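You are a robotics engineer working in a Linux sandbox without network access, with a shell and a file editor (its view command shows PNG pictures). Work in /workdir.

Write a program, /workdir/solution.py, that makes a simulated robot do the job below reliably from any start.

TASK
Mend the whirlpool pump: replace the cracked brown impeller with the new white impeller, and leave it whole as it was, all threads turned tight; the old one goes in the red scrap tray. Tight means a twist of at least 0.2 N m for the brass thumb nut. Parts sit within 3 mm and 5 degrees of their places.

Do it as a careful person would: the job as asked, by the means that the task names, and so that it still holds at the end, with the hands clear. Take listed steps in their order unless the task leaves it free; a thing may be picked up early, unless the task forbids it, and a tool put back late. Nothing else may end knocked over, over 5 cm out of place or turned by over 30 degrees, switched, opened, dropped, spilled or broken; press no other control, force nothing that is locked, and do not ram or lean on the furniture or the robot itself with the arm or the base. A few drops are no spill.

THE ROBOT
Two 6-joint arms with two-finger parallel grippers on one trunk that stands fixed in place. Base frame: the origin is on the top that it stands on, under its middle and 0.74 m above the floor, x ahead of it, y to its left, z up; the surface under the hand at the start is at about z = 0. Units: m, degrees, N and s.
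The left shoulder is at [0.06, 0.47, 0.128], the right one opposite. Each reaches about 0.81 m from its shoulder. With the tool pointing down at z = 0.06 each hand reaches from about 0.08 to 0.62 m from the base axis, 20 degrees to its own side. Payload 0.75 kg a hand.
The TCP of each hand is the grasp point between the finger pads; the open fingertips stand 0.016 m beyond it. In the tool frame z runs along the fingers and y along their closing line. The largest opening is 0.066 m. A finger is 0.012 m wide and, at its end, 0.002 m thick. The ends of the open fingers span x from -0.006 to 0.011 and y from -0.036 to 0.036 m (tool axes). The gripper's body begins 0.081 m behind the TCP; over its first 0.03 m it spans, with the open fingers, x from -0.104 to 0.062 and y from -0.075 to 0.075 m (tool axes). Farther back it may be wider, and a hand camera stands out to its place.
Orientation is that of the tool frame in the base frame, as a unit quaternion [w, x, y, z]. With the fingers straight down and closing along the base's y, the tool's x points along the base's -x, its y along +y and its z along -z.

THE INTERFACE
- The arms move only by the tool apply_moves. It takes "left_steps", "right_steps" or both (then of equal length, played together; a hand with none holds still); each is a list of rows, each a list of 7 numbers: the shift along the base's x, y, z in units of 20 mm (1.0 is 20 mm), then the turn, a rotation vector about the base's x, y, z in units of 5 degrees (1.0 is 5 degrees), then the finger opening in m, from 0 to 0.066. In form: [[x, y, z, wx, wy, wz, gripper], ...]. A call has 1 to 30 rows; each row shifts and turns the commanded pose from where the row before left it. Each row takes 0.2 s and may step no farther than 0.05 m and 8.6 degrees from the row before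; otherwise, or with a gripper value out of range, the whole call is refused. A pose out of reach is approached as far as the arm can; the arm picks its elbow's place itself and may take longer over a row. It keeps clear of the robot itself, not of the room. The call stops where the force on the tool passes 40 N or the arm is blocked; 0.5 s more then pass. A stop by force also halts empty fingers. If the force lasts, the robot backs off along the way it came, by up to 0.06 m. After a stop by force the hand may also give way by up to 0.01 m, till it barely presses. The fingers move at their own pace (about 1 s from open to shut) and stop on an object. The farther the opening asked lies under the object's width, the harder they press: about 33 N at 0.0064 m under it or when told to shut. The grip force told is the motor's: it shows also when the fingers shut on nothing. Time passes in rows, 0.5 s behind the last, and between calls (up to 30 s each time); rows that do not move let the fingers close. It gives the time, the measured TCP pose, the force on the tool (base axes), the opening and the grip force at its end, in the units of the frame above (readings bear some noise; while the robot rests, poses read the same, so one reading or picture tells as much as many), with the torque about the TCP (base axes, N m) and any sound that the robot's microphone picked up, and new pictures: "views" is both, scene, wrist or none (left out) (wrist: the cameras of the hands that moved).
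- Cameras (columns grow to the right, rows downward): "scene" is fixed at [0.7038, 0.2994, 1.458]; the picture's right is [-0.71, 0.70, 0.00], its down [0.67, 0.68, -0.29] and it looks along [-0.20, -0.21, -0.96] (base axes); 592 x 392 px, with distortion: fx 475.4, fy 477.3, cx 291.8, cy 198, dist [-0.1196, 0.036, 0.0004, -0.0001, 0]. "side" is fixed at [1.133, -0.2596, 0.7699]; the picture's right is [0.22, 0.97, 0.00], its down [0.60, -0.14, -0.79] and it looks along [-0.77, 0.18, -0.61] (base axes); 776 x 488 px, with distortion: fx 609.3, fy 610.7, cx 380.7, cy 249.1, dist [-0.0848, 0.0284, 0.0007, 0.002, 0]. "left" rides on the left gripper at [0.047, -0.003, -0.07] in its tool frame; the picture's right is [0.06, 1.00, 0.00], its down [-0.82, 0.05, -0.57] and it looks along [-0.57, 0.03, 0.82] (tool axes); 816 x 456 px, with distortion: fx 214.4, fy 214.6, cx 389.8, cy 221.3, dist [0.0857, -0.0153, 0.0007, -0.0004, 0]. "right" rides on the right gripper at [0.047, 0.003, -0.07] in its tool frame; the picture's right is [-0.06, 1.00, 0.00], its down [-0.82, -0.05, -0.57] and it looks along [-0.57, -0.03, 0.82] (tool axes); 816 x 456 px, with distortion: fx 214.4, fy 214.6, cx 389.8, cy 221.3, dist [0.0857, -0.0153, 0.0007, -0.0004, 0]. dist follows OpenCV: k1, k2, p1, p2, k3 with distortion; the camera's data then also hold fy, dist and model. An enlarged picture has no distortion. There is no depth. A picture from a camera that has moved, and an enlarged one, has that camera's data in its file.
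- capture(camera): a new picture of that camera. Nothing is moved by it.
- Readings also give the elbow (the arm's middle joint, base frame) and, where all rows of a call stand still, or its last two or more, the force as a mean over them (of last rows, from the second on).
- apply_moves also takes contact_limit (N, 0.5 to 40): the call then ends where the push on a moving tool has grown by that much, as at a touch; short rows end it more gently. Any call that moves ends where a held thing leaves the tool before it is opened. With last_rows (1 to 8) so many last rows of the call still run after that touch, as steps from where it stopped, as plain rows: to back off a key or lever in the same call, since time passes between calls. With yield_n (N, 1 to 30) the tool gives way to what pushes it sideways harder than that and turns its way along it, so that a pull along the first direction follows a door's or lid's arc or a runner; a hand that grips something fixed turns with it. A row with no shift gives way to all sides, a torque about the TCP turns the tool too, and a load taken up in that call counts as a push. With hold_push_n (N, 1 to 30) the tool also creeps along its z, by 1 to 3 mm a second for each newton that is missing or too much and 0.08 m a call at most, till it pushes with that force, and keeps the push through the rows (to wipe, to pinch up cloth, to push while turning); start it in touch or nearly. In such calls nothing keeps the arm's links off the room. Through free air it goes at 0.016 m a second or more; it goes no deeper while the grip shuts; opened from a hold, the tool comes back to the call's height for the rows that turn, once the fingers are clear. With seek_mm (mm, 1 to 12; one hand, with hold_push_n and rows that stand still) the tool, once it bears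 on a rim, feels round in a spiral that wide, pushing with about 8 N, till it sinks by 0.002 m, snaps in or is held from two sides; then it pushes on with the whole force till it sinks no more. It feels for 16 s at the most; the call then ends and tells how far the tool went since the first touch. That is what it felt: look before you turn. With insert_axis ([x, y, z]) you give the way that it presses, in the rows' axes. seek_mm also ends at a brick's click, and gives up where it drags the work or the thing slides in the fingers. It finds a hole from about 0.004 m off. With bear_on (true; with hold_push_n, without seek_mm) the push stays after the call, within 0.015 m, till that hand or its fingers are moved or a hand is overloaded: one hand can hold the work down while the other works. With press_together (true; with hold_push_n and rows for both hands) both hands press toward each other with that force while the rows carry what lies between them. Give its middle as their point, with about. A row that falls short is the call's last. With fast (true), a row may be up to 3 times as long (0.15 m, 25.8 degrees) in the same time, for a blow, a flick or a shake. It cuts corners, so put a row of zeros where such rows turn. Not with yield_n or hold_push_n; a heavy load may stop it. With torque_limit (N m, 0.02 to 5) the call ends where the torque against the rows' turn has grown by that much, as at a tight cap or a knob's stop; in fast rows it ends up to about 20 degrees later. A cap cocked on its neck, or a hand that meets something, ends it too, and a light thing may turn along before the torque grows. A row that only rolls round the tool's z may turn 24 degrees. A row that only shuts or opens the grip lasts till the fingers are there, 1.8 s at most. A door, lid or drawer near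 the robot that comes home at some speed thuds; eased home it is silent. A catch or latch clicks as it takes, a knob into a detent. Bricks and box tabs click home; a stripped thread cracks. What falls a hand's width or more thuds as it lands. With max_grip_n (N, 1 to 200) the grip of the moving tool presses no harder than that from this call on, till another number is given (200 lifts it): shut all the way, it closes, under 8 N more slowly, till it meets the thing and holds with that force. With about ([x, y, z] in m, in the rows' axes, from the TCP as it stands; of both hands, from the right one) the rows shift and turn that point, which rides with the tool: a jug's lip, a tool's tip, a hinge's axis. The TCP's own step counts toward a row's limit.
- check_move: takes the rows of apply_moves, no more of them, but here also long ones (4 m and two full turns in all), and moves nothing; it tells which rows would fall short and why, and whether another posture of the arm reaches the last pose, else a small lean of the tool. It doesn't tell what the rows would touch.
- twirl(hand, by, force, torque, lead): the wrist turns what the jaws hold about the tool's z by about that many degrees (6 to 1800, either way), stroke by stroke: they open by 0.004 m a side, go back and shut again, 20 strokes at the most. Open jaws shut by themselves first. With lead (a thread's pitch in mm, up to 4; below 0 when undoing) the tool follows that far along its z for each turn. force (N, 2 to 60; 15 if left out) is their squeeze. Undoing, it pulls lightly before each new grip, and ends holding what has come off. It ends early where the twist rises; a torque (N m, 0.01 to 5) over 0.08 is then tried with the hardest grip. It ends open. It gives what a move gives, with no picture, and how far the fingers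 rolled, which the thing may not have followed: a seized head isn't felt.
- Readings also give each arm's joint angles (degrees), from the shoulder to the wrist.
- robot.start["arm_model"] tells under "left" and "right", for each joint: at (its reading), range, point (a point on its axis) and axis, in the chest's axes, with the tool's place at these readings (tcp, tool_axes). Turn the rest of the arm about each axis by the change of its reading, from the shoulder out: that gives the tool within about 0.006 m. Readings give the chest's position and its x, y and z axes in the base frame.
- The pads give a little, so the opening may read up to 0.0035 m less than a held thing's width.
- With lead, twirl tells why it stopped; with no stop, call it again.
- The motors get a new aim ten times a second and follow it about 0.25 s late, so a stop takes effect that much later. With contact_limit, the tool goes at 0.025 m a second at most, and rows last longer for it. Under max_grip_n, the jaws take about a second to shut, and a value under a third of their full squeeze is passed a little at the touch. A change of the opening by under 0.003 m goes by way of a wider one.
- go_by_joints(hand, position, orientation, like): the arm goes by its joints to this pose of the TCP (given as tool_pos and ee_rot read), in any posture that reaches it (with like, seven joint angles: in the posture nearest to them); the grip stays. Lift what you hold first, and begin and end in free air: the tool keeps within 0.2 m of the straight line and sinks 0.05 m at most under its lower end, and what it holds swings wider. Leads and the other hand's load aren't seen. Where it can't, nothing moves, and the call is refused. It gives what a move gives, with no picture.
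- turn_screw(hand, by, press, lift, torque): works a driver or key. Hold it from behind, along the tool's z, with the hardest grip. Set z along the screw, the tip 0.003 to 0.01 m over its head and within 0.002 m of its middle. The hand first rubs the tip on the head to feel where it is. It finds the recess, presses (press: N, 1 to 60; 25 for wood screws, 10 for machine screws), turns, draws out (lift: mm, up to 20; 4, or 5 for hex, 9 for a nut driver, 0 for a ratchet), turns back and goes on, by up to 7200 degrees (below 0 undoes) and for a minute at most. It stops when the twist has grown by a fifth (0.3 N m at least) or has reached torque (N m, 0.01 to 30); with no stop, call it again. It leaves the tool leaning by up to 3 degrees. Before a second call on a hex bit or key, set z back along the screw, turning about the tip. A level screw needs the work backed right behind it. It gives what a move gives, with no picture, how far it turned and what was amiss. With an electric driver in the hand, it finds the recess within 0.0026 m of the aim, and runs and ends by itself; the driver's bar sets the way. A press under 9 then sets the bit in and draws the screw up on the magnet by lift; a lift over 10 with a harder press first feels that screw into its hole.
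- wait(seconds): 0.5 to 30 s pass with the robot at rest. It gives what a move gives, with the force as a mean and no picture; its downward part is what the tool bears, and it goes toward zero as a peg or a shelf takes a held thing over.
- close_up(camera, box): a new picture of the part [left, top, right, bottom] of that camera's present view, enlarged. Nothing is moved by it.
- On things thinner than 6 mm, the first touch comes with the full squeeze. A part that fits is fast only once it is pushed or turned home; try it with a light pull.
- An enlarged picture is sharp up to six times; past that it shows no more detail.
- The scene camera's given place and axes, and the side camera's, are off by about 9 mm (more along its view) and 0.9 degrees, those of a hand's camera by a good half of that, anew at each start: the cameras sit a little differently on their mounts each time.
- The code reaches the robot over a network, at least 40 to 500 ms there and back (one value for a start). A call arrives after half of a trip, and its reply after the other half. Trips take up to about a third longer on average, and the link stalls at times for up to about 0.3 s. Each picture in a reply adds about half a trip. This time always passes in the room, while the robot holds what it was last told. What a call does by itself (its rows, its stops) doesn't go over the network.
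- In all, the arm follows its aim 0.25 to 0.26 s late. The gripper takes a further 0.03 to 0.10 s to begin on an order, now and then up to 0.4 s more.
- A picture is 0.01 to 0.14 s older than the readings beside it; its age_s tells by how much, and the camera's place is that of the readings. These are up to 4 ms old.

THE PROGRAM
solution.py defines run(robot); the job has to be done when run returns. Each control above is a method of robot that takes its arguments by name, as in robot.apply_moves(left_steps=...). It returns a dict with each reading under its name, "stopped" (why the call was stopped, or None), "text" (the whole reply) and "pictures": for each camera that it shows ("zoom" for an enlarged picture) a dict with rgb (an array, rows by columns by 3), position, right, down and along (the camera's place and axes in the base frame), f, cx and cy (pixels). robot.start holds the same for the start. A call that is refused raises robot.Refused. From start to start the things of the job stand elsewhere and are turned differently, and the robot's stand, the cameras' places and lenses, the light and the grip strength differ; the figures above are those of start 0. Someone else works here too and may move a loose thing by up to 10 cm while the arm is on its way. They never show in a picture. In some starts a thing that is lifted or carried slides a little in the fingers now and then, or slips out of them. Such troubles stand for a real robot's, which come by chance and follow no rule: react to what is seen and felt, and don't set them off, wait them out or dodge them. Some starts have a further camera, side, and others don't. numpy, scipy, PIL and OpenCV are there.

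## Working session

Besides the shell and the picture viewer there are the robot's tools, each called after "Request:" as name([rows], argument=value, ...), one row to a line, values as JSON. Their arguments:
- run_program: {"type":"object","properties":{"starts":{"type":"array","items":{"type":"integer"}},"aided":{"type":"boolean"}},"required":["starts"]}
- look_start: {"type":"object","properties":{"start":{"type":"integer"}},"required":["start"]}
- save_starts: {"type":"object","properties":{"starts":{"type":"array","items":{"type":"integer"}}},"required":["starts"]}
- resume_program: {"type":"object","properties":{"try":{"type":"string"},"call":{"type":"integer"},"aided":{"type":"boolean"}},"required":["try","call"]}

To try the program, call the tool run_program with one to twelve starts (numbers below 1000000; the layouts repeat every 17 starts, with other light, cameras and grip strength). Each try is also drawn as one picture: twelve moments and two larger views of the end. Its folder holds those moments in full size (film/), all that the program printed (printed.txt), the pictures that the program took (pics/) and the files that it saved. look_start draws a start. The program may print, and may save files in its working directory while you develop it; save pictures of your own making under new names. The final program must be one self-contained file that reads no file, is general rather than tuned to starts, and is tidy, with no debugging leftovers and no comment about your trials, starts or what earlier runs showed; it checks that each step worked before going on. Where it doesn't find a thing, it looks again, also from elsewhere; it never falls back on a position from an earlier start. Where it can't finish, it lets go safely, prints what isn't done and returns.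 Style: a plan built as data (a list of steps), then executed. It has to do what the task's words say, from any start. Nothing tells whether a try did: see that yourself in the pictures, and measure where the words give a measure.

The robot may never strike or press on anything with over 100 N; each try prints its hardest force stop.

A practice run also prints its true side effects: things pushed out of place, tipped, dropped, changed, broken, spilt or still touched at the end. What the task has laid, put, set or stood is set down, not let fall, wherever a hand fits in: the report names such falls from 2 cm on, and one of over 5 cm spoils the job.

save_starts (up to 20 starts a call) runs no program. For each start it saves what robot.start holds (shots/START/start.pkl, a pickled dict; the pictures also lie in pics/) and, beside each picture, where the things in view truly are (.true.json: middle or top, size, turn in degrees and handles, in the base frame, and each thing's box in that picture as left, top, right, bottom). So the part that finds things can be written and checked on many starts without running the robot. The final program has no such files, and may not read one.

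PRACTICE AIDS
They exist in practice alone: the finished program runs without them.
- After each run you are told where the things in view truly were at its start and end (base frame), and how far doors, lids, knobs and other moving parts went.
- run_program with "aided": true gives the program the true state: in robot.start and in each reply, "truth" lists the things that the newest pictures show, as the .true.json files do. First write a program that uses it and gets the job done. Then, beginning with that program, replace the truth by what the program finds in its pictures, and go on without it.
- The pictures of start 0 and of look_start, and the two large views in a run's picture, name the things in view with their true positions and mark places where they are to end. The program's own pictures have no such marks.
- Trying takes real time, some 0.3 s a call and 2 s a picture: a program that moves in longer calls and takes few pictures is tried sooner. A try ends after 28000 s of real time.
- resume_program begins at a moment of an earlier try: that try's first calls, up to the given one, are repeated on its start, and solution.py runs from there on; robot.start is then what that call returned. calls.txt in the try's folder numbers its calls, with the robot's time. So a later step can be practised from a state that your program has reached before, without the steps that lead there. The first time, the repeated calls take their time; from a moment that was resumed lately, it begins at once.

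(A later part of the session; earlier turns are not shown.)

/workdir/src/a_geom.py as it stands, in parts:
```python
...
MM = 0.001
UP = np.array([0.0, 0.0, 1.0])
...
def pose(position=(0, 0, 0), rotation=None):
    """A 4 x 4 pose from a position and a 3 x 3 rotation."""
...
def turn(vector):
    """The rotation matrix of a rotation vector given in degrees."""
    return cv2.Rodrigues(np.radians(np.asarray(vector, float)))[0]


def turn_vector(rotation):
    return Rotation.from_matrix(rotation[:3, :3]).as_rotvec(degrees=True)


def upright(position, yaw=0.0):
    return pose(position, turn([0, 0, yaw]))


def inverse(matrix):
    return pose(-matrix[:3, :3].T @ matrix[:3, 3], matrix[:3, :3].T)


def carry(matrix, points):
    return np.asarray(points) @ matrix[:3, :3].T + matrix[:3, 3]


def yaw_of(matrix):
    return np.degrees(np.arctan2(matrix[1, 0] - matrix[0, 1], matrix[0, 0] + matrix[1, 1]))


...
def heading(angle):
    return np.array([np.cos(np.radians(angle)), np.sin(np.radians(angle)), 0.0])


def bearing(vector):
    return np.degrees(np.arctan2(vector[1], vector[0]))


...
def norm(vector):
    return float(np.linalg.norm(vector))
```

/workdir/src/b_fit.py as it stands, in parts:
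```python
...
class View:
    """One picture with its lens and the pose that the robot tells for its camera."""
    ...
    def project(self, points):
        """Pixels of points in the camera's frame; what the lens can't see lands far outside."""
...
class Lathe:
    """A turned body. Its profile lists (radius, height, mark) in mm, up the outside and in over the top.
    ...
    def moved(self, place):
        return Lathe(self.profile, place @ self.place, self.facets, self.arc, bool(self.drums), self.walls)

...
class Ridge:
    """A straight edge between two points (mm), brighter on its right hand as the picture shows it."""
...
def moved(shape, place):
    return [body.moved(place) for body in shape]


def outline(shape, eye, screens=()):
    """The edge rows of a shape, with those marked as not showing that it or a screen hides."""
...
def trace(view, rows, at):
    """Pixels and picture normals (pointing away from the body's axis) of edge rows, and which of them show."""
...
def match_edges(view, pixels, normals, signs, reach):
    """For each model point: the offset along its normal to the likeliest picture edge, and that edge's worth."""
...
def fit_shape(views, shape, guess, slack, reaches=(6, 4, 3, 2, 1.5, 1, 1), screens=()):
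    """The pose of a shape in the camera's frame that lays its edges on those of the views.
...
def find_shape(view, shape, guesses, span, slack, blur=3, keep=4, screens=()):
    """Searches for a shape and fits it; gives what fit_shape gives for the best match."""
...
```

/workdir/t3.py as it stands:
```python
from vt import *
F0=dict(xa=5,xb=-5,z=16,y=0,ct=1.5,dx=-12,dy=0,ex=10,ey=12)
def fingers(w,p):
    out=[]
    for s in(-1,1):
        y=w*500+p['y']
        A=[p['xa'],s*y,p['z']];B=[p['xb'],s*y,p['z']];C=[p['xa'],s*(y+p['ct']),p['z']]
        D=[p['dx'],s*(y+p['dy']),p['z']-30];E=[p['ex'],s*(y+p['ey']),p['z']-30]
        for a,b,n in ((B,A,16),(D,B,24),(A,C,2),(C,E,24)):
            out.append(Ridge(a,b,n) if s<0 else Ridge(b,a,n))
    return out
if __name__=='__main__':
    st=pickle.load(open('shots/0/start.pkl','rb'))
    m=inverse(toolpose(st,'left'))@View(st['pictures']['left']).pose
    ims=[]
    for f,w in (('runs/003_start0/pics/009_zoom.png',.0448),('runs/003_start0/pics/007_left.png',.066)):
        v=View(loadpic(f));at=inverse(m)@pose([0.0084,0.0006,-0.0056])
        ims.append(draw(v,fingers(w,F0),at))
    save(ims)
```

View /workdir/pics/a.png

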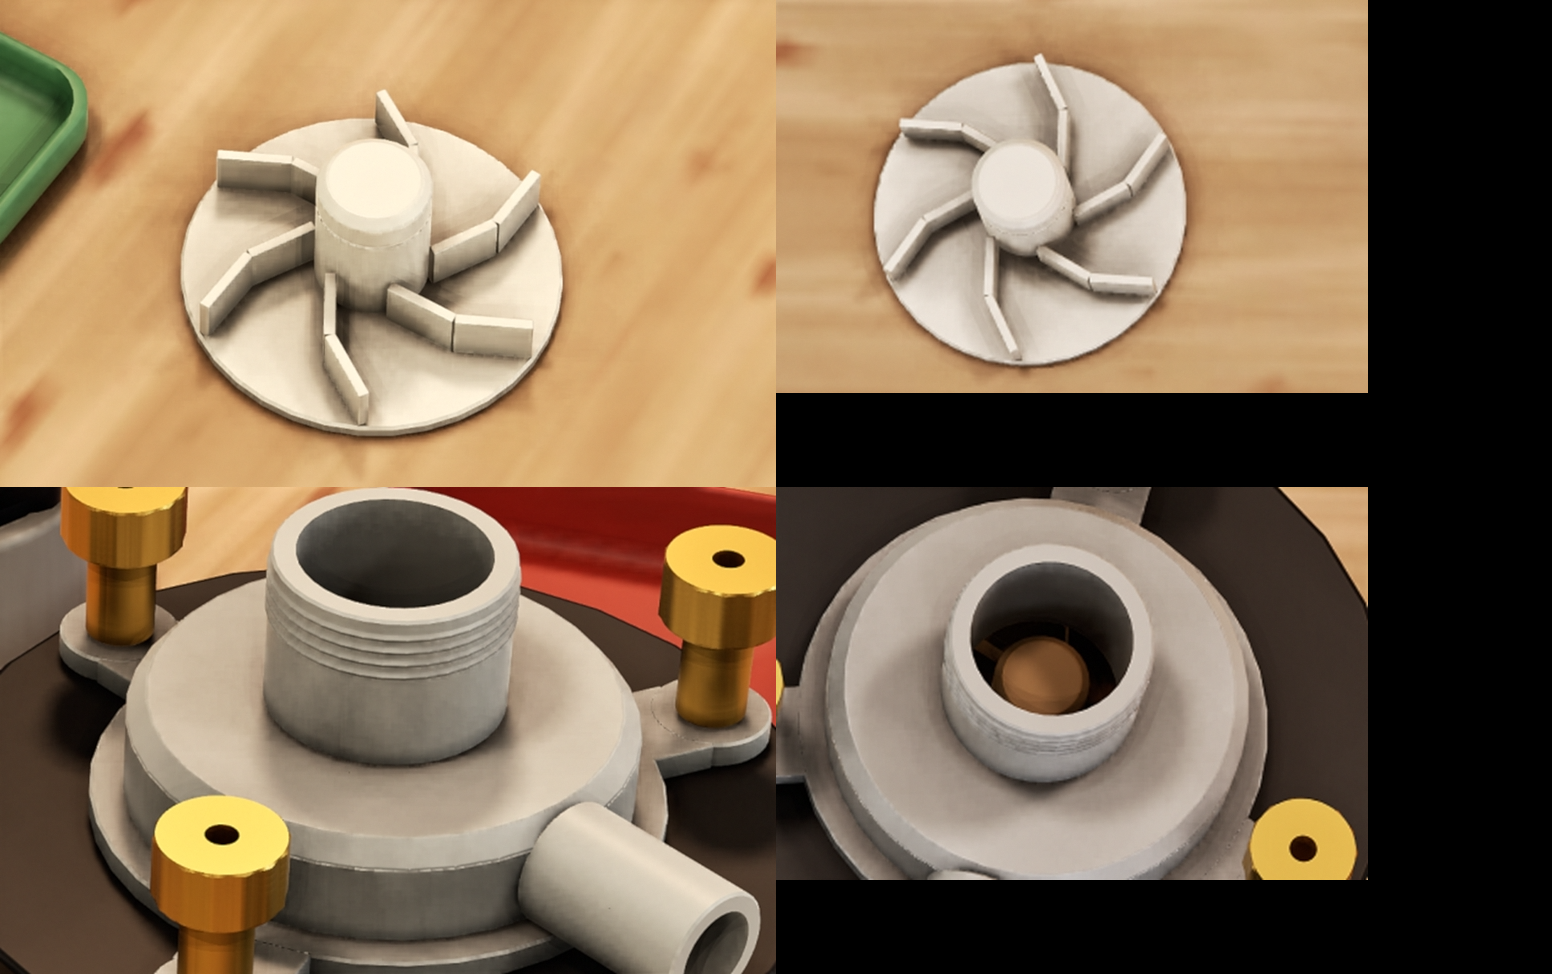

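```bash
cd /workdir && export OMP_NUM_THREADS=1; time python3 t5.py; cat t4.py t6.py; cat solution.py | tail -60
```

```text
fz0=126.25(0.74) fc=0.08(0.74) cr=60.32(0.08) cz=141.56(0.74) br=53.18(0.07) bz=160.00(0.70) tr=49.64(0.93) tz=164.26(1.08) ir=25.03(0.07) ic=0.35(0.13) iir=20.00(3.00) er=13.15(0.06) nr=13.13(0.03) nz=24.63(0.67) sr=7.39(0.08) hr=3.14(0.04) orr=13.59(0.07) oz=150.87(0.69) oy=92.14(0.12) oir=9.04(0.19) sR=78.41(0.07) nt=38.38(0.68) it=199.56(0.68) ez=140.75(0.67) a1=-19.96(0.06) a2=199.97(0.07)
[0.83, 0.82, 0.8, 0.79, 0.81, 0.79, 0.87, 0.86, 0.87, 0.85, 0.85, 0.8]
from t3 import *
F0.update(xa=7.5,xb=-2.3,y=0.3,dx=-10.7,dy=2,ex=14.8,ey=13.5,ct=1.5)
G=[]
for s in range(17):
  st=pickle.load(open(f'shots/{s}/start.pkl','rb'))
  for h in('left','right'):
    v=View(st['pictures'][h]);g=inverse(v.pose)@toolpose(st,h);w=st[h+'_width']
    at,sh,n=find_shape(v,fingers(w,F0),[g@pose([0,0,z*MM]) for z in range(-12,13,2)],0.014,np.array([5,5,5,.4,.4,.4]),blur=2,keep=5)
    items=[(v,lambda p,w=w:fingers(w,p))]
    if s==0 and h=='left':
        for f,ww in(('009_zoom',.0448),('012_zoom',.0257),('008_left',.0448),('010_left',.0257)):
            items.append((View(loadpic(f'runs/003_start0/pics/{f}.png')),lambda p,w=ww:fingers(w,p)))
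    G.append(dict(items=items,at=at,guess=g,slack=[12,12,12,.35,.35,.35],s=s,h=h))
P=bundle(G,F0,['xb','y','dx','dy','ex','ey'],reaches=(2,1.5,1,1,1))
print([round(float(g['share']),2) for g in G])
S=np.array([g['st'] for g in G]);print(S.mean(0),S.std(0),S[::2].mean(0),S[1::2].mean(0))
print(S[:2].round(2),S.min(0),S.max(0)); v=np.array([-.57,0,.82]);print('along',(S[:,:3]@v).mean(),(S[:,:3]@v).std(),'across',(S[:,:3]@[.82,0,.57]).mean(),(S[:,:3]@[.82,0,.57]).std())
from vt import *
R=pickle.load(open('runs/006_start0/rec.pkl','rb'));A=pickle.load(open('g0.pkl','rb'))
W=upright([0.295,0.034,0],119)
for at,i in zip(A[2:],range(6,26,2)):
    v=View(pic(R[i]));T=toolpose(R[i]['read'],'left')
    true=W@inverse(at)@inverse(v.pose)@T@pose([.0043,.0006,-.0039])
    print(R[i]['read']['left_joint angles'],((true[:3,3]-T[:3,3])*1000).round(1),turn_vector(true@inverse(T)).round(1),((inverse(T)@v.pose)[:3,3]*1000).round(1))
        r=s.last
        print(tag,s.h[0],'t',r['time_s'],'p',s.p,'err mm',((s.p-s.cp)*1000).round(1),'rot',(s.R*s.cR.inv()).as_rotvec(degrees=True).round(1),'w',s.w,'gf',r[s.h+'_grasp_force'],'F',s.f,'T',r[s.h+'_wrist_torque'],r['stopped'])
    def settle(s,p,R,k=3):
        for i in range(k):
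            s.go(s.cp+(np.array(p)-s.p),(R*s.R.inv())*s.cR,tag=' settle');print('     off',((s.p-p)*1000).round(1),(s.R*R.inv()).as_rotvec(degrees=True).round(1))
def tr(r,name):
    return [(t['centre'],t['yaw'],t['tilt']) for t in r.get('truth',[]) if name in t['name'] and 'yaw' in t]
def roll(s,deg,g=None,dz=0.0,per=22,tag='roll',**k):
    if g is not None: s.g=g
    n=int(np.ceil(abs(deg)/per))
    ax=-s.cR.as_matrix()[:,2]
    w=ax*deg/n
    rows=[[0,0,dz/n/0.02,*map(float,w/5),s.g]]*n
    s.cR=Rot.from_rotvec(ax*deg,degrees=True)*s.cR;s.cp=s.cp+[0,0,dz]
    r=s.r.apply_moves(**{s.h+'_steps':rows},**k);s.upd(r);s.log(tag)
    if r['stopped'] and 'measured' in r['stopped']: s.cp=s.p.copy();s.cR=s.R
    return r
A.roll=roll
def extra(r): return [l for l in r['text'].split('\n') if not l.startswith(('left_','right_','chest','time','left joints','right joints'))]
def big(s,p,R,g=None,tag=''):
    rows=s.rows(p,R,g)
    for i in range(0,len(rows),30):
        r=s.r.apply_moves(**{s.h+'_steps':rows[i:i+30]});s.upd(r)
    s.log(tag);return r
A.big=big
def zoom_at(robot,cam,pic,P,rad):
    d=np.array(P)-pic['position'];z=d@pic['along']
    x,y=d@pic['right']/z,d@pic['down']/z;r2=x*x+y*y;k=1+pic['dist'][0]*r2+pic['dist'][1]*r2*r2
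    u=pic['cx']+pic['f']*x*k;v=pic['cy']+pic['f']*y*k;h=pic['f']*rad/z
    H,W=pic['rgb'].shape[:2]
    box=[int(max(0,u-h)),int(max(0,v-h)),int(min(W,u+h)),int(min(H,v+h))]
    return robot.close_up(camera=cam,box=box)
REC=[]
def rec(tag,r,arm=None):
    REC.append(dict(tag=tag,pics=r['pictures'],truth=r.get('truth'),read={k:v for k,v in arm.last.items() if k not in('pictures','text')} if arm else None,cmd=(arm.cp.copy(),arm.cR.as_quat()) if arm else None))
def dump(): pickle.dump(REC,open('rec.pkl','wb'))
def run(robot):
    L=A(robot,'left');C=chain(robot.start,'left');rng=np.random.default_rng(0);LOG=[]
    def q(): return np.array(L.last['left_joint angles'])[C.keep]
    def log(tag=''):
        qc=C.solve(pose(L.cp,L.cR.as_matrix()),q());t,J=C.forward(q())
        tau=np.degrees(J[:3].T@L.f)+J[3:].T@np.array(L.last['left_wrist_torque'])
        print(tag.ljust(6),L.last['time_s'],'dq',(q()-qc).round(2),'tau',tau.round(1),'err',((L.p-L.cp)*1000).round(1),'fk',((t[:3,3]-L.p)*1000).round(1))
    L.log=log
    def dither(amp,seq):
        T0=pose(L.cp,L.cR.as_matrix());q0=C.solve(T0,q());rows=[]
        for k in seq:
            T=C.forward(q0+amp*k)[0] if k else T0
            rows+=L.rows(T[:3,3],Rot.from_matrix(T[:3,:3]),n=1)
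        L.upd(robot.apply_moves(left_steps=rows));log(' dith')
    P=np.array([0.36,0.17,0.2]) 
    L.go(P+[0,0,0.04],down(-45),tag='go')
    amp=np.array([0.35,0.9,-1.0,0.8,0.6,0.5])
    for i in range(9):
        d=rng.normal(size=3)*0.015;w=rng.normal(size=3)*3
        L.go(P+d,Rot.from_rotvec(w,degrees=True)*down(-45))
        L.go(P,down(-45),tag='back')
        if i%3==0: dither(amp,[1,1,-.85,-.85,.7,.7,-.55,-.55,.4,.4,-.25,-.25,0])
        if i%3==1: dither(amp,[1.5,-1.35,1.2,-1.05,.9,-.75,.6,-.45,.3,0])
        if i%3==2: dither(amp,[1.3,1.3,-1.2,-1.2,1.1,1.1,-1,-1,.9,.9,-.8,-.8,.7,.7,-.6,-.6,.5,.5,-.4,-.4,.3,.3,-.2,-.2,0])
real	1m33.086s
user	1m30.953s
sys	0m2.075s
```

```bash
cd /workdir && cat > src/c_shapes.py <<'E'


# ---------------------------------------------------------------- the things of the job (lengths in mm)

DECK = 135 * MM
STUDS = [upright(78 * MM * heading(angle), angle) for angle in (90, -20, 200)]

FLANGE = [Lathe([(93.5, -8.5, "o+"), (93.5, 0, "o+")], facets=24)]
COVER = [
    Lathe([(60, 0, "e-"), (60, 6, "o-"), (52.9, 6, "x"), (52.9, 24.7, "o"), (49.4, 29, "o"), (24.9, 29, "x"),
           (24.9, 64, "o"), (20, 64, "e+")], facets=32),
    Lathe([(13.5, 54, "x"), (13.5, 91.7, "o"), (9, 91.7, "e+")], pose([0, 0, 15.7 * MM], turn([90, 0, 0]))),
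    *[Lathe([(13, 0, "o"), (13, 6, "o")], stud, arc=115) for stud in STUDS],
]
NUT = [Lathe([(7.35, 0, "e"), (7.35, 24.5, "x"), (13.05, 24.5, "o"), (13.05, 38, "o"), (3.1, 38, "e+")])]
IMPELLER = [Lathe([(40, 0, "o"), (40, 3, "o"), (12, 3, "x"), (12, 30, "o"), (10, 32, "o")])]


def finger_edges(opening):
    """The edges of both fingertips as the hand camera sees them, in the tool's frame."""
    edges, y = [], opening / 2 / MM + 0.2
    for side in (-1, 1):
        near, far, back = (7.5, side * y, 16), (-2.3, side * y, 16), (7.5, side * (y + 1.5), 16)
        for start, end, count in ((far, near, 16), ((-12.4, side * (y + 2.6), -14), far, 24),
                                  (near, back, 2), (back, (13.7, side * (y + 14), -14), 24)):
            edges.append(Ridge(start, end, count) if side < 0 else Ridge(end, start, count))
    return edges


def finger_outline(opening, side):
    corners = np.array([[-2.3, 0, 16], [7.5, 0, 16], [7.5, 2, 16], [17, 18, -25], [30, 40, -50], [0, 60, -60],
                        [-19, 3, -50]]) * MM + [0, opening / 2, 0]
    corners *= [1, side, 1]
    return np.vstack([np.linspace(a, b, 8) for a, b in zip(corners, np.roll(corners, -1, 0))])
E
cat > src/d_arm.py <<'E'


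# ---------------------------------------------------------------- the arms

OPEN = 0.066
DOWN = np.diag([-1.0, 1.0, -1.0])


class Trouble(Exception):
    """A step did not come out as it should."""


def grip_pose(point, yaw, lean=0.0):
    """The tool at a point, fingers down and leaning forward about their closing line, its front toward yaw."""
    return pose(point, turn([0, 0, yaw]) @ turn([0, -lean, 0]) @ DOWN)


def shifted(at, shift):
    return pose(at[:3, 3] + shift, at[:3, :3])


def between(start, end, length=0.03, angle=8.0):
    """Evenly spaced poses on the straight way from start (left out) to end."""
    shift, spin = end[:3, 3] - start[:3, 3], turn_vector(end @ inverse(start))
    count = int(max(1, np.ceil(norm(shift) / length), np.ceil(norm(spin) / angle)))
    return [pose(start[:3, 3] + shift * k / count, turn(spin * k / count) @ start[:3, :3])
            for k in range(1, count + 1)]


class Arm:
    """One arm with its gripper and its hand camera.

    Poses are given as the tool truly stands. The motors' readings are off from that by a small turn, the twist,
    which is measured from things that are known to stand upright.
    """

    def __init__(self, robot, side):
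        self.robot, self.side = robot, side
        start, model = robot.start, robot.start["arm_model"][side]
        chest = pose(start["chest position"], np.array(start["chest axes"]).T)
        _, self.shoulder, _, elbow, _, wrist, _, tcp = carry(chest, [*model["point"], model["tcp"]])
        self.upper, self.fore, self.palm = norm(elbow - self.shoulder), norm(wrist - elbow), norm(tcp - wrist)
        self.twist = np.eye(3)
        self.note(start)
        self.aim, self.opening = self.read, OPEN
        self.mount = inverse(self.read) @ View(start["pictures"][side]).pose

    def note(self, reply):
        w, x, y, z = reply[self.side + "_ee_rot"]
        self.read = pose(reply[self.side + "_tool_pos"], Rotation.from_quat([x, y, z, w]).as_matrix())
        self.width = reply[self.side + "_width"]
        self.torque = np.array(reply[self.side + "_wrist_torque"])
        self.reply = reply

    @property
    def tool(self):
        return pose(self.read[:3, 3], self.twist @ self.read[:3, :3])

    @property
    def camera(self):
        return self.tool @ self.mount

    def as_read(self, at):
        return pose(at[:3, 3], self.twist.T @ at[:3, :3])

    def send(self, aims, **limits):
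        """Plays one row for each commanded pose; gives the reason if the robot stopped early."""
        rows = []
        for aim in aims:
            shift, spin = aim[:3, 3] - self.aim[:3, 3], turn_vector(aim @ inverse(self.aim))
            rows.append([*map(float, shift / 0.02), *map(float, spin / 5), float(self.opening)])
            self.aim = aim
        for first in range(0, len(rows), 30):
            self.note(self.robot.apply_moves(**{self.side + "_steps": rows[first:first + 30]}, **limits))
            if self.reply["stopped"]:
                self.aim = self.read
                return self.reply["stopped"]
        return None

    def glide(self, aims, length=0.03, **limits):
        """Moves the commanded pose through these, in rows that the robot accepts."""
        rows = [self.aim]
        for aim in aims:
            rows += between(rows[-1], aim, length)
        return self.send(rows[1:], **limits)

    def follow(self, poses, length=0.03):
        stopped = self.glide([self.as_read(at) for at in poses], length)
        if stopped:
            raise Trouble(f"the {self.side} arm was stopped: {stopped}")

    def shift(self, shift, length=0.01, **limits):
        return self.glide([shifted(self.aim, shift)], length, **limits)

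    def squeeze(self, opening):
        self.opening = opening
        self.send([self.aim])

    def roll(self, angle, pace=22.0, **limits):
        """Rolls the wrist alone, counterclockwise as seen from behind the hand."""
        count = int(np.ceil(abs(angle) / pace))
        return self.send([self.aim @ upright((0, 0, 0), -angle * k / count) for k in range(1, count + 1)], **limits)

    def corrected(self, target):
        """The command that takes up what the tool now lacks of the target."""
        target = self.as_read(target)
        return pose(self.aim[:3, 3] + target[:3, 3] - self.read[:3, 3],
                    target[:3, :3] @ self.read[:3, :3].T @ self.aim[:3, :3])

    def look(self, point=None, radius=0.0):
        """A picture of the hand camera with the fingers masked; with a point, an enlarged one round that."""
        if point is None:
            self.lens = view = View(self.robot.capture(camera=self.side)["pictures"][self.side])
        else:
            view = close_up(self.robot, self.side, self.lens, carry(inverse(self.camera), point), radius)
        for side in (-1, 1):
            outline_ = view.project(carry(inverse(self.mount), finger_outline(self.width, side)))
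            corners = [np.clip(outline_, -20000, 20000).astype(np.int32)]
            cv2.fillPoly(view.hidden, corners, 1)
            cv2.polylines(view.hidden, corners, True, 1, int(3 + 0.02 * view.focal[0]))
        return view

    def calibrate(self):
        """Measures from the fingertips where the hand camera truly sits; gives how well they were seen."""
        self.lens = View(self.robot.capture(camera=self.side)["pictures"][self.side])
        edges, told = finger_edges(self.width), inverse(self.mount)
        slack = np.array([8, 8, 8, 0.3, 0.3, 0.3])
        at, _, _ = find_shape(self.lens, edges, [told @ pose([0, 0, z * MM]) for z in range(-16, 17, 2)], 0.016,
                              slack, blur=2, keep=5)
        zoom = close_up(self.robot, self.side, self.lens, carry(at, [0, 0, 0.004]), 0.024)
        at, share, _ = fit_shape([self.lens, zoom], edges, pose(at[:3, 3], told[:3, :3]), slack, (4, 3, 2, 1.5, 1, 1))
        self.mount = inverse(at)
        return share

    def fit(self, views, shape, guess, slack, screens=(), reaches=(6, 4, 3, 2, 1.5, 1, 1)):
        at, share, count = fit_shape(views, shape, inverse(self.camera) @ guess, np.array(slack, float), reaches,
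                                     screens)
        return self.camera @ at, share, count

    def find(self, view, shape, guesses, span, slack, screens=()):
        at, share, count = find_shape(view, shape, [inverse(self.camera) @ guess for guess in guesses], span,
                                      np.array(slack, float), screens=screens)
        return self.camera @ at, share, count

    def level(self, at):
        """Corrects the twist by a thing, seen at this pose, that truly stands upright; gives its pose anew."""
        in_tool = inverse(self.tool) @ at
        axis = (self.read @ in_tool)[:3, 2]
        way = np.cross(axis, UP)
        self.twist = turn(way / max(norm(way), 1e-9) * np.degrees(np.arctan2(norm(way), axis[2])))
        return self.tool @ in_tool


def close_up(robot, camera, lens, point, radius):
    """An enlarged picture round a point that is given in the camera's frame."""
    half = np.clip(lens.focal[0] * radius / max(point[2], 0.02), lens.size[1] / 12, lens.size[1] / 2)
    half = half * lens.size / lens.size[1]
    middle = np.clip(lens.project(point), half, lens.size - half)
    box = [int(round(edge)) for edge in (*(middle - half), *(middle + half))]
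    return View(robot.close_up(camera=camera, box=box)["pictures"]["zoom"])
E
cat > exp/dbg.py <<'E'


# ---- experiment helpers
import pickle
np.set_printoptions(precision=4,suppress=True,linewidth=200)
REC=[]
def draw(view,shape,at,screens=(),img=None):
    rows=outline(shape,inverse(at)[:3,3],screens)
    px,nm,seen=trace(view,rows,at)
    if img is None:
        img=view.rgb.copy(); img[view.hidden>0]=img[view.hidden>0]//2+np.array([0,0,90],np.uint8)
    if seen.sum()<1: return img
    g,w=match_edges(view,px[seen],nm[seen],rows[seen,9],1.0)
    for p,gg,ww in zip(px[seen],g,w):
        c=(0,255,0) if (ww>0.17 and abs(gg)<1) else (255,0,255)
        cv2.circle(img,tuple((p*16).round().astype(int)),16,c,-1,cv2.LINE_AA,4)
    return img
def keep(tag,arm,views,**k):
    REC.append(dict(tag=tag,views=[dict(rgb=cv2.imencode('.png',v.rgb)[1],focal=v.focal,centre=v.centre,dist=v.dist,pose=v.pose,hidden=cv2.imencode('.png',v.hidden)[1]) for v in views],
        read=arm.read,twist=arm.twist,mount=arm.mount,width=arm.width,side=arm.side,truth=arm.reply.get('truth'),**k))
def dump(): pickle.dump(REC,open('rec.pkl','wb'))
def mm(v): return (np.asarray(v)*1000).round(1)
def log(a,tag=''):
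    r=a.reply
    print(tag.ljust(8),a.side[0],'t',r['time_s'],'p',mm(a.read[:3,3]),'lag',mm(a.read[:3,3]-a.aim[:3,3]),turn_vector(a.read@inverse(a.aim)).round(1),'w',a.width,'F',r[a.side+'_force'],'T',r[a.side+'_wrist_torque'],r['stopped'] or '',*extra(r))
def extra(r): return [l for l in r['text'].split('\n') if l and not l.startswith(('left_','right_','chest','time','left joints','right joints','stopped'))]
def tr(r,name): return [(t['centre'],t['yaw'],t['tilt']) for t in r.get('truth',[]) if name in t['name'] and 'yaw' in t]
def say(tag,at): print('   ',tag,mm(at[:3,3]),'yaw',round(yaw_of(at),1),'ax',np.degrees(at[:2,2]).round(1))
E
cat > exp/e1.py <<'E'
def settle(a,target,k=3,tol=0.0004):
    for i in range(k):
        e=a.read[:3,3]-target[:3,3]
        if norm(e[:2])<tol and abs(e[2])<0.001: break
        a.glide([a.corrected(target)])
    print('    settled',i,mm(a.read[:3,3]-target[:3,3]))
def run(robot):
    try: go(robot)
    finally: dump()
def go(robot):
    L=Arm(robot,'left');R=Arm(robot,'right')
    R.follow([grip_pose([0.29,-0.2,0.33],0),grip_pose([0.30,-0.47,0.33],0)]);log(R)
    pump=upright([0.295,0.034,DECK],119)
    L.follow([grip_pose([0.33,0.22,0.27],-45)]);L.squeeze(0.045)
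    m=L.mount;print('cal',L.calibrate(),mm(L.mount[:3,3]),mm(m[:3,3]),turn_vector(inverse(m)@L.mount))
    there=[True]*3
    def look(tag,span=0,k=None):
        nonlocal pump
        v=L.look();nuts=[b for s,t in zip(STUDS,there) if t for b in moved(NUT,s@pose([0,0,.006]))]
        S=FLANGE+COVER+nuts
        if span: pump,sh,n=L.find(v,S,[pump@pose([0,0,z]) for z in(-.01,0,.01)],span,[10,10,10,3,3,3])
        at,sh,n=L.fit([v],S,pump,[5,5,5,2,2,2]);pump=L.level(at)
        say(f'{tag} pump {sh:.2f} {n} twist {turn_vector(L.twist).round(1)}',pump);keep(tag,L,[v],at=pump);return v
    spots=[(0.30,0.27),(0.24,0.30),(0.20,0.25)]
    spots=[(0.27,0.23),(0.22,0.25),(0.24,0.31)]
    for k in (1,2,0):
        nut=lambda:(pump@STUDS[k])[:3,3]*[1,1,0]+[0,0,pump[2,3]+0.043]
        d=nut()-L.shoulder;yaw=bearing(d);lean=20 if norm(d[:2])>0.53 else 0;half=55 if lean else 90
        print('== nut',k,norm(d[:2]),yaw,lean)
        L.follow([grip_pose(nut()+[0,0,0.04],yaw,lean+(8 if lean else 0))]);log(L,'hover');look('hover',0.03)
        L.follow([grip_pose(nut()+[0,0,0.022],yaw,lean)]);look('near');settle(L,grip_pose(nut()+[0,0,0.022],yaw,lean))
        L.opening=0.038;L.shift([0,0,-0.022]);look('down');settle(L,grip_pose(nut(),yaw,lean));log(L)
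        arc=lambda a,b:[grip_pose(nut(),yaw+f,lean) for f in np.linspace(a,b,int(abs(b-a)/8)+2)[1:]]
        if lean:
            for a,b in((0,half),(half,0),(0,-half)):
                L.follow(arc(a,b));look(f'at{b}');log(L)
            settle(L,grip_pose(nut(),yaw-half,lean))
        else:
            L.roll(half);look('at+');L.roll(-2*half);look('at-');settle(L,grip_pose(nut(),yaw-half,lean))
        there[k]=False
        n=int(np.ceil(6.7*180/half))
        for i in range(n):
            L.squeeze(0)
            if i<2: log(L,'shut')
            if lean: L.follow(arc(-half,half))
            else: L.roll(2*half)
            if i<3 or i>n-3: log(L,f'stroke{i}')
            L.squeeze(0.038)
            if i%4==3: look(f's{i}');print('   ',tr(robot.apply_moves(left_steps=[[0,0,0,0,0,0,.038]],views='wrist'),'pump motor'))
            if i==n-1: break
            if lean: L.follow(arc(half,-half))
            else: L.roll(-2*half)
        if lean: L.follow(arc(half,0))
        else: L.roll(-half)
        v=look('free');z=L.look(nut()-[0,0,0.012],0.03)
        at,sh,c=L.fit([v,z],NUT,pump@STUDS[k]@pose([0,0,.012]),[2,2,4,3,3,.01],moved(COVER,inverse(STUDS[k]@pose([0,0,.012]))));say(f'nut on stud {sh:.2f} {c}',inverse(pump@STUDS[k])@at);keep('freez',L,[v,z],at=at)
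        settle(L,grip_pose(nut()+[0,0,0.004],yaw,lean));L.squeeze(0);log(L,'grip');held=inverse(L.tool)@at
        for j in range(4):
            L.shift([0,0,0.006],0.003);log(L,'lift')
        v=look('lifted');z=L.look(nut()-[0,0,0.005],0.035);at,sh,c=L.fit([v,z],NUT,L.tool@held,[2,2,4,3,3,.01]);say(f'nut in hand {sh:.2f} {c}',at);say('before',L.tool@held);keep('liftz',L,[v,z],at=at)
        held=inverse(L.tool)@at;h=L.tool[2,3]-at[2,3]
        L.follow([shifted(L.tool,[0,0,0.02])]);x,y=spots.pop()
        yw=bearing(np.array([x,y,0])-L.shoulder)
        L.follow([grip_pose([x,y,0.24],yw,lean),grip_pose([x,y,h+0.012],yw,lean)]);log(L,'above')
        for j in range(7):
            L.shift([0,0,-0.003]);log(L,'lower')
        L.squeeze(0.04);log(L,'open');L.shift([0,0,0.03]);v=L.look();z=L.look([x,y,0.02],0.035);keep('parked',L,[v,z],at=upright([x,y,0]))
        L.follow([grip_pose([x,y,0.24],yw,lean)])
    L.opening=OPEN
    yaw=bearing(pump[:3,3]-L.shoulder)
    for yw in(-60,60,0):
        L.follow([grip_pose(pump[:3,3]+[0,0,0.105]-0.02*heading(yaw),yaw+yw)]);v=look('cover',0.02)
        for s in STUDS: keep('ear',L,[L.look(carry(pump@s,[0,0,0.01]),0.02)],at=pump)
E
cat > mk.sh <<'E'
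#!/bin/bash
cd /workdir; cat src/a_geom.py src/b_fit.py src/c_shapes.py src/d_arm.py exp/dbg.py "$@" > solution.py; python3 -m py_compile solution.py
E
chmod +x mk.sh; ./mk.sh exp/e1.py
```

```text
(no output)
```

Request:
run_program(starts=[0], aided=true)

```text
start 0: the program ran to its end; ended at 737 s after 376 calls; force stops 0; side effects: none; picture: runs/010_start0/film.png
truly, at the start (base frame, m): pump motor middle [0.295, 0.034, 0.081], turned 119.0 degrees; pump cover middle [0.295, 0.034, 0.167], turned 119.0 degrees; new white impeller middle [0.561, -0.096, 0.016], turned -178.0 degrees; brass thumb nut middle [0.227, -0.004, 0.16], turned 119.0 degrees; brass thumb nut middle [0.354, -0.017, 0.16], turned 119.0 degrees; brass thumb nut middle [0.283, 0.111, 0.16], turned 119.0 degrees; cracked brown impeller middle [0.295, 0.034, 0.155], turned 119.0 degrees; red scrap tray middle [0.098, 0.16, 0.015], turned 150.0 degrees; pump leaflet middle [0.378, -0.398, 0.133], turned 140.0 degrees; green spares tray middle [0.516, -0.248, 0.007], turned 135.0 degrees
truly, at the end (base frame, m): pump motor middle [0.294, 0.035, 0.081], turned 118.0 degrees; pump cover middle [0.294, 0.035, 0.167], turned 118.0 degrees; new white impeller middle [0.561, -0.096, 0.016], turned -178.0 degrees; brass thumb nut middle [0.266, 0.226, 0.019], turned 150.0 degrees; brass thumb nut middle [0.22, 0.241, 0.019], turned 1.0 degrees; brass thumb nut middle [0.237, 0.306, 0.019], turned 123.0 degrees; cracked brown impeller middle [0.294, 0.035, 0.155], turned 118.0 degrees; scrap top [0.098, 0.16, 0.004], turned 150.0 degrees; pump leaflet middle [0.378, -0.398, 0.133], turned 140.0 degrees; red scrap tray middle [0.098, 0.16, 0.015], turned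 150.0 degrees; yellow t-shirt middle [0.277, -0.644, 0.034]; green spares tray middle [0.516, -0.248, 0.007], turned 135.0 degrees
] T [0.04, 0.11, -0.04] 
    free pump 0.72 194 twist [-2.3  0.1  0. ] [298.7  37.5 134.6] yaw 117.6 ax [-0.  0.]
    nut on stud 0.73 284 [-0.2  0.7 11.7] yaw 0.0 ax [ 0.6 -0.6]
    settled 2 [-0.4 -0.6 -0.6]
grip     l t 687.1 p [230.1   0.4 181. ] lag [-0.8  1.2 -2.6] [0.4 0.9 0. ] w 0.0261 F [1.1, -2.5, 3.1] T [0.24, 0.15, -0.02] 
lift     l t 688.7 p [230.1   0.9 186.1] lag [-0.8  1.7 -3.5] [0.4 0.9 0. ] w 0.0261 F [-5.6, 16.8, -7.2] T [-0.27, -0.01, 0.01] 
lift     l t 690.4 p [229.7   0.9 192.6] lag [-1.2  1.7 -3. ] [ 0.3  0.8 -0.1] w 0.0261 F [-7.2, 19.4, -8.3] T [-0.27, -0.03, 0.01] 
lift     l t 692.0 p [229.8   0.9 198.5] lag [-1.1  1.7 -3.1] [0.3 0.8 0. ] w 0.0261 F [-7.1, 20.2, -8.7] T [-0.27, -0.04, 0.0] 
lift     l t 693.5 p [229.9   1.2 203.6] lag [-1.  2. -4.] [0.4 0.9 0. ] w 0.0261 F [-6.9, 18.6, -8.8] T [-0.26, -0.04, -0.01] 
    lifted pump 0.77 276 twist [-2.3  0.3  0. ] [299.2  37.4 134.8] yaw 117.6 ax [-0. -0.]
    nut in hand 0.73 182 [230.2   2.  169.2] yaw -152.4 ax [-1.6  0.6]
    before [229.7   1.7 168.9] yaw -152.4 ax [-0.6  0.3]
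above    l t 700.4 p [268.5 231.3  51.2] lag [-1.5  1.3  4.8] [-0.7  0.4  0.2] w 0.0261 F [1.7, -1.4, 4.7] T [0.07, 0.16, 0.08] 
lower    l t 701.5 p [268.6 230.9  48. ] lag [-1.4  0.9  4.6] [-0.9  0.4  0.2] w 0.0261 F [1.8, -1.6, 4.5] T [0.14, 0.24, 0.03] 
lower    l t 702.7 p [269.  230.6  44.6] lag [-1.   0.6  4.2] [-0.7  0.4  0.2] w 0.0261 F [1.3, -0.4, 4.6] T [0.17, 0.24, 0.09] 
lower    l t 704.0 p [269.  230.6  41.9] lag [-1.   0.6  4.5] [-0.7  0.4  0.2] w 0.0261 F [1.4, -2.0, 3.5] T [0.1, 0.21, 0.08] 
lower    l t 705.2 p [269.2 230.4  38.9] lag [-0.8  0.4  4.5] [-0.7  0.4  0.2] w 0.0261 F [0.9, -1.2, 4.3] T [0.14, 0.23, 0.05] 
lower    l t 706.4 p [269.2 230.5  35.6] lag [-0.8  0.5  4.2] [-0.7  0.4  0.2] w 0.0261 F [2.1, -0.6, 4.2] T [0.14, 0.2, 0.04] 
lower    l t 707.5 p [269.4 230.2  34.8] lag [-0.6  0.2  6.4] [-0.9  0.4  0.2] w 0.0261 F [0.5, -0.7, 11.3] T [0.17, 0.3, 0.07] 
lower    l t 708.9 p [270.3 229.2  34.7] lag [ 0.3 -0.8  9.3] [-1.1  0.1  0.2] w 0.0261 F [0.5, 0.8, 19.1] T [0.13, 0.26, 0.09] 
open     l t 710.2 p [269.3 230.5  30.1] lag [-0.7  0.5  4.7] [-0.9  0.3  0.2] w 0.0402 F [0.8, -1.0, 4.1] T [0.04, 0.1, 0.02] 
    cover pump 0.83 612 twist [-2.9  0.5  0. ] [297.2  37.8 134.9] yaw 117.5 ax [0. 0.]
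    cover pump 0.79 595 twist [-1.8 -0.2  0. ] [298.3  38.3 134.6] yaw 117.5 ax [0. 0.]
    cover pump 0.84 588 twist [-2.5 -0.2  0. ] [298.2  37.4 134.4] yaw 117.7 ax [-0. -0.]
```

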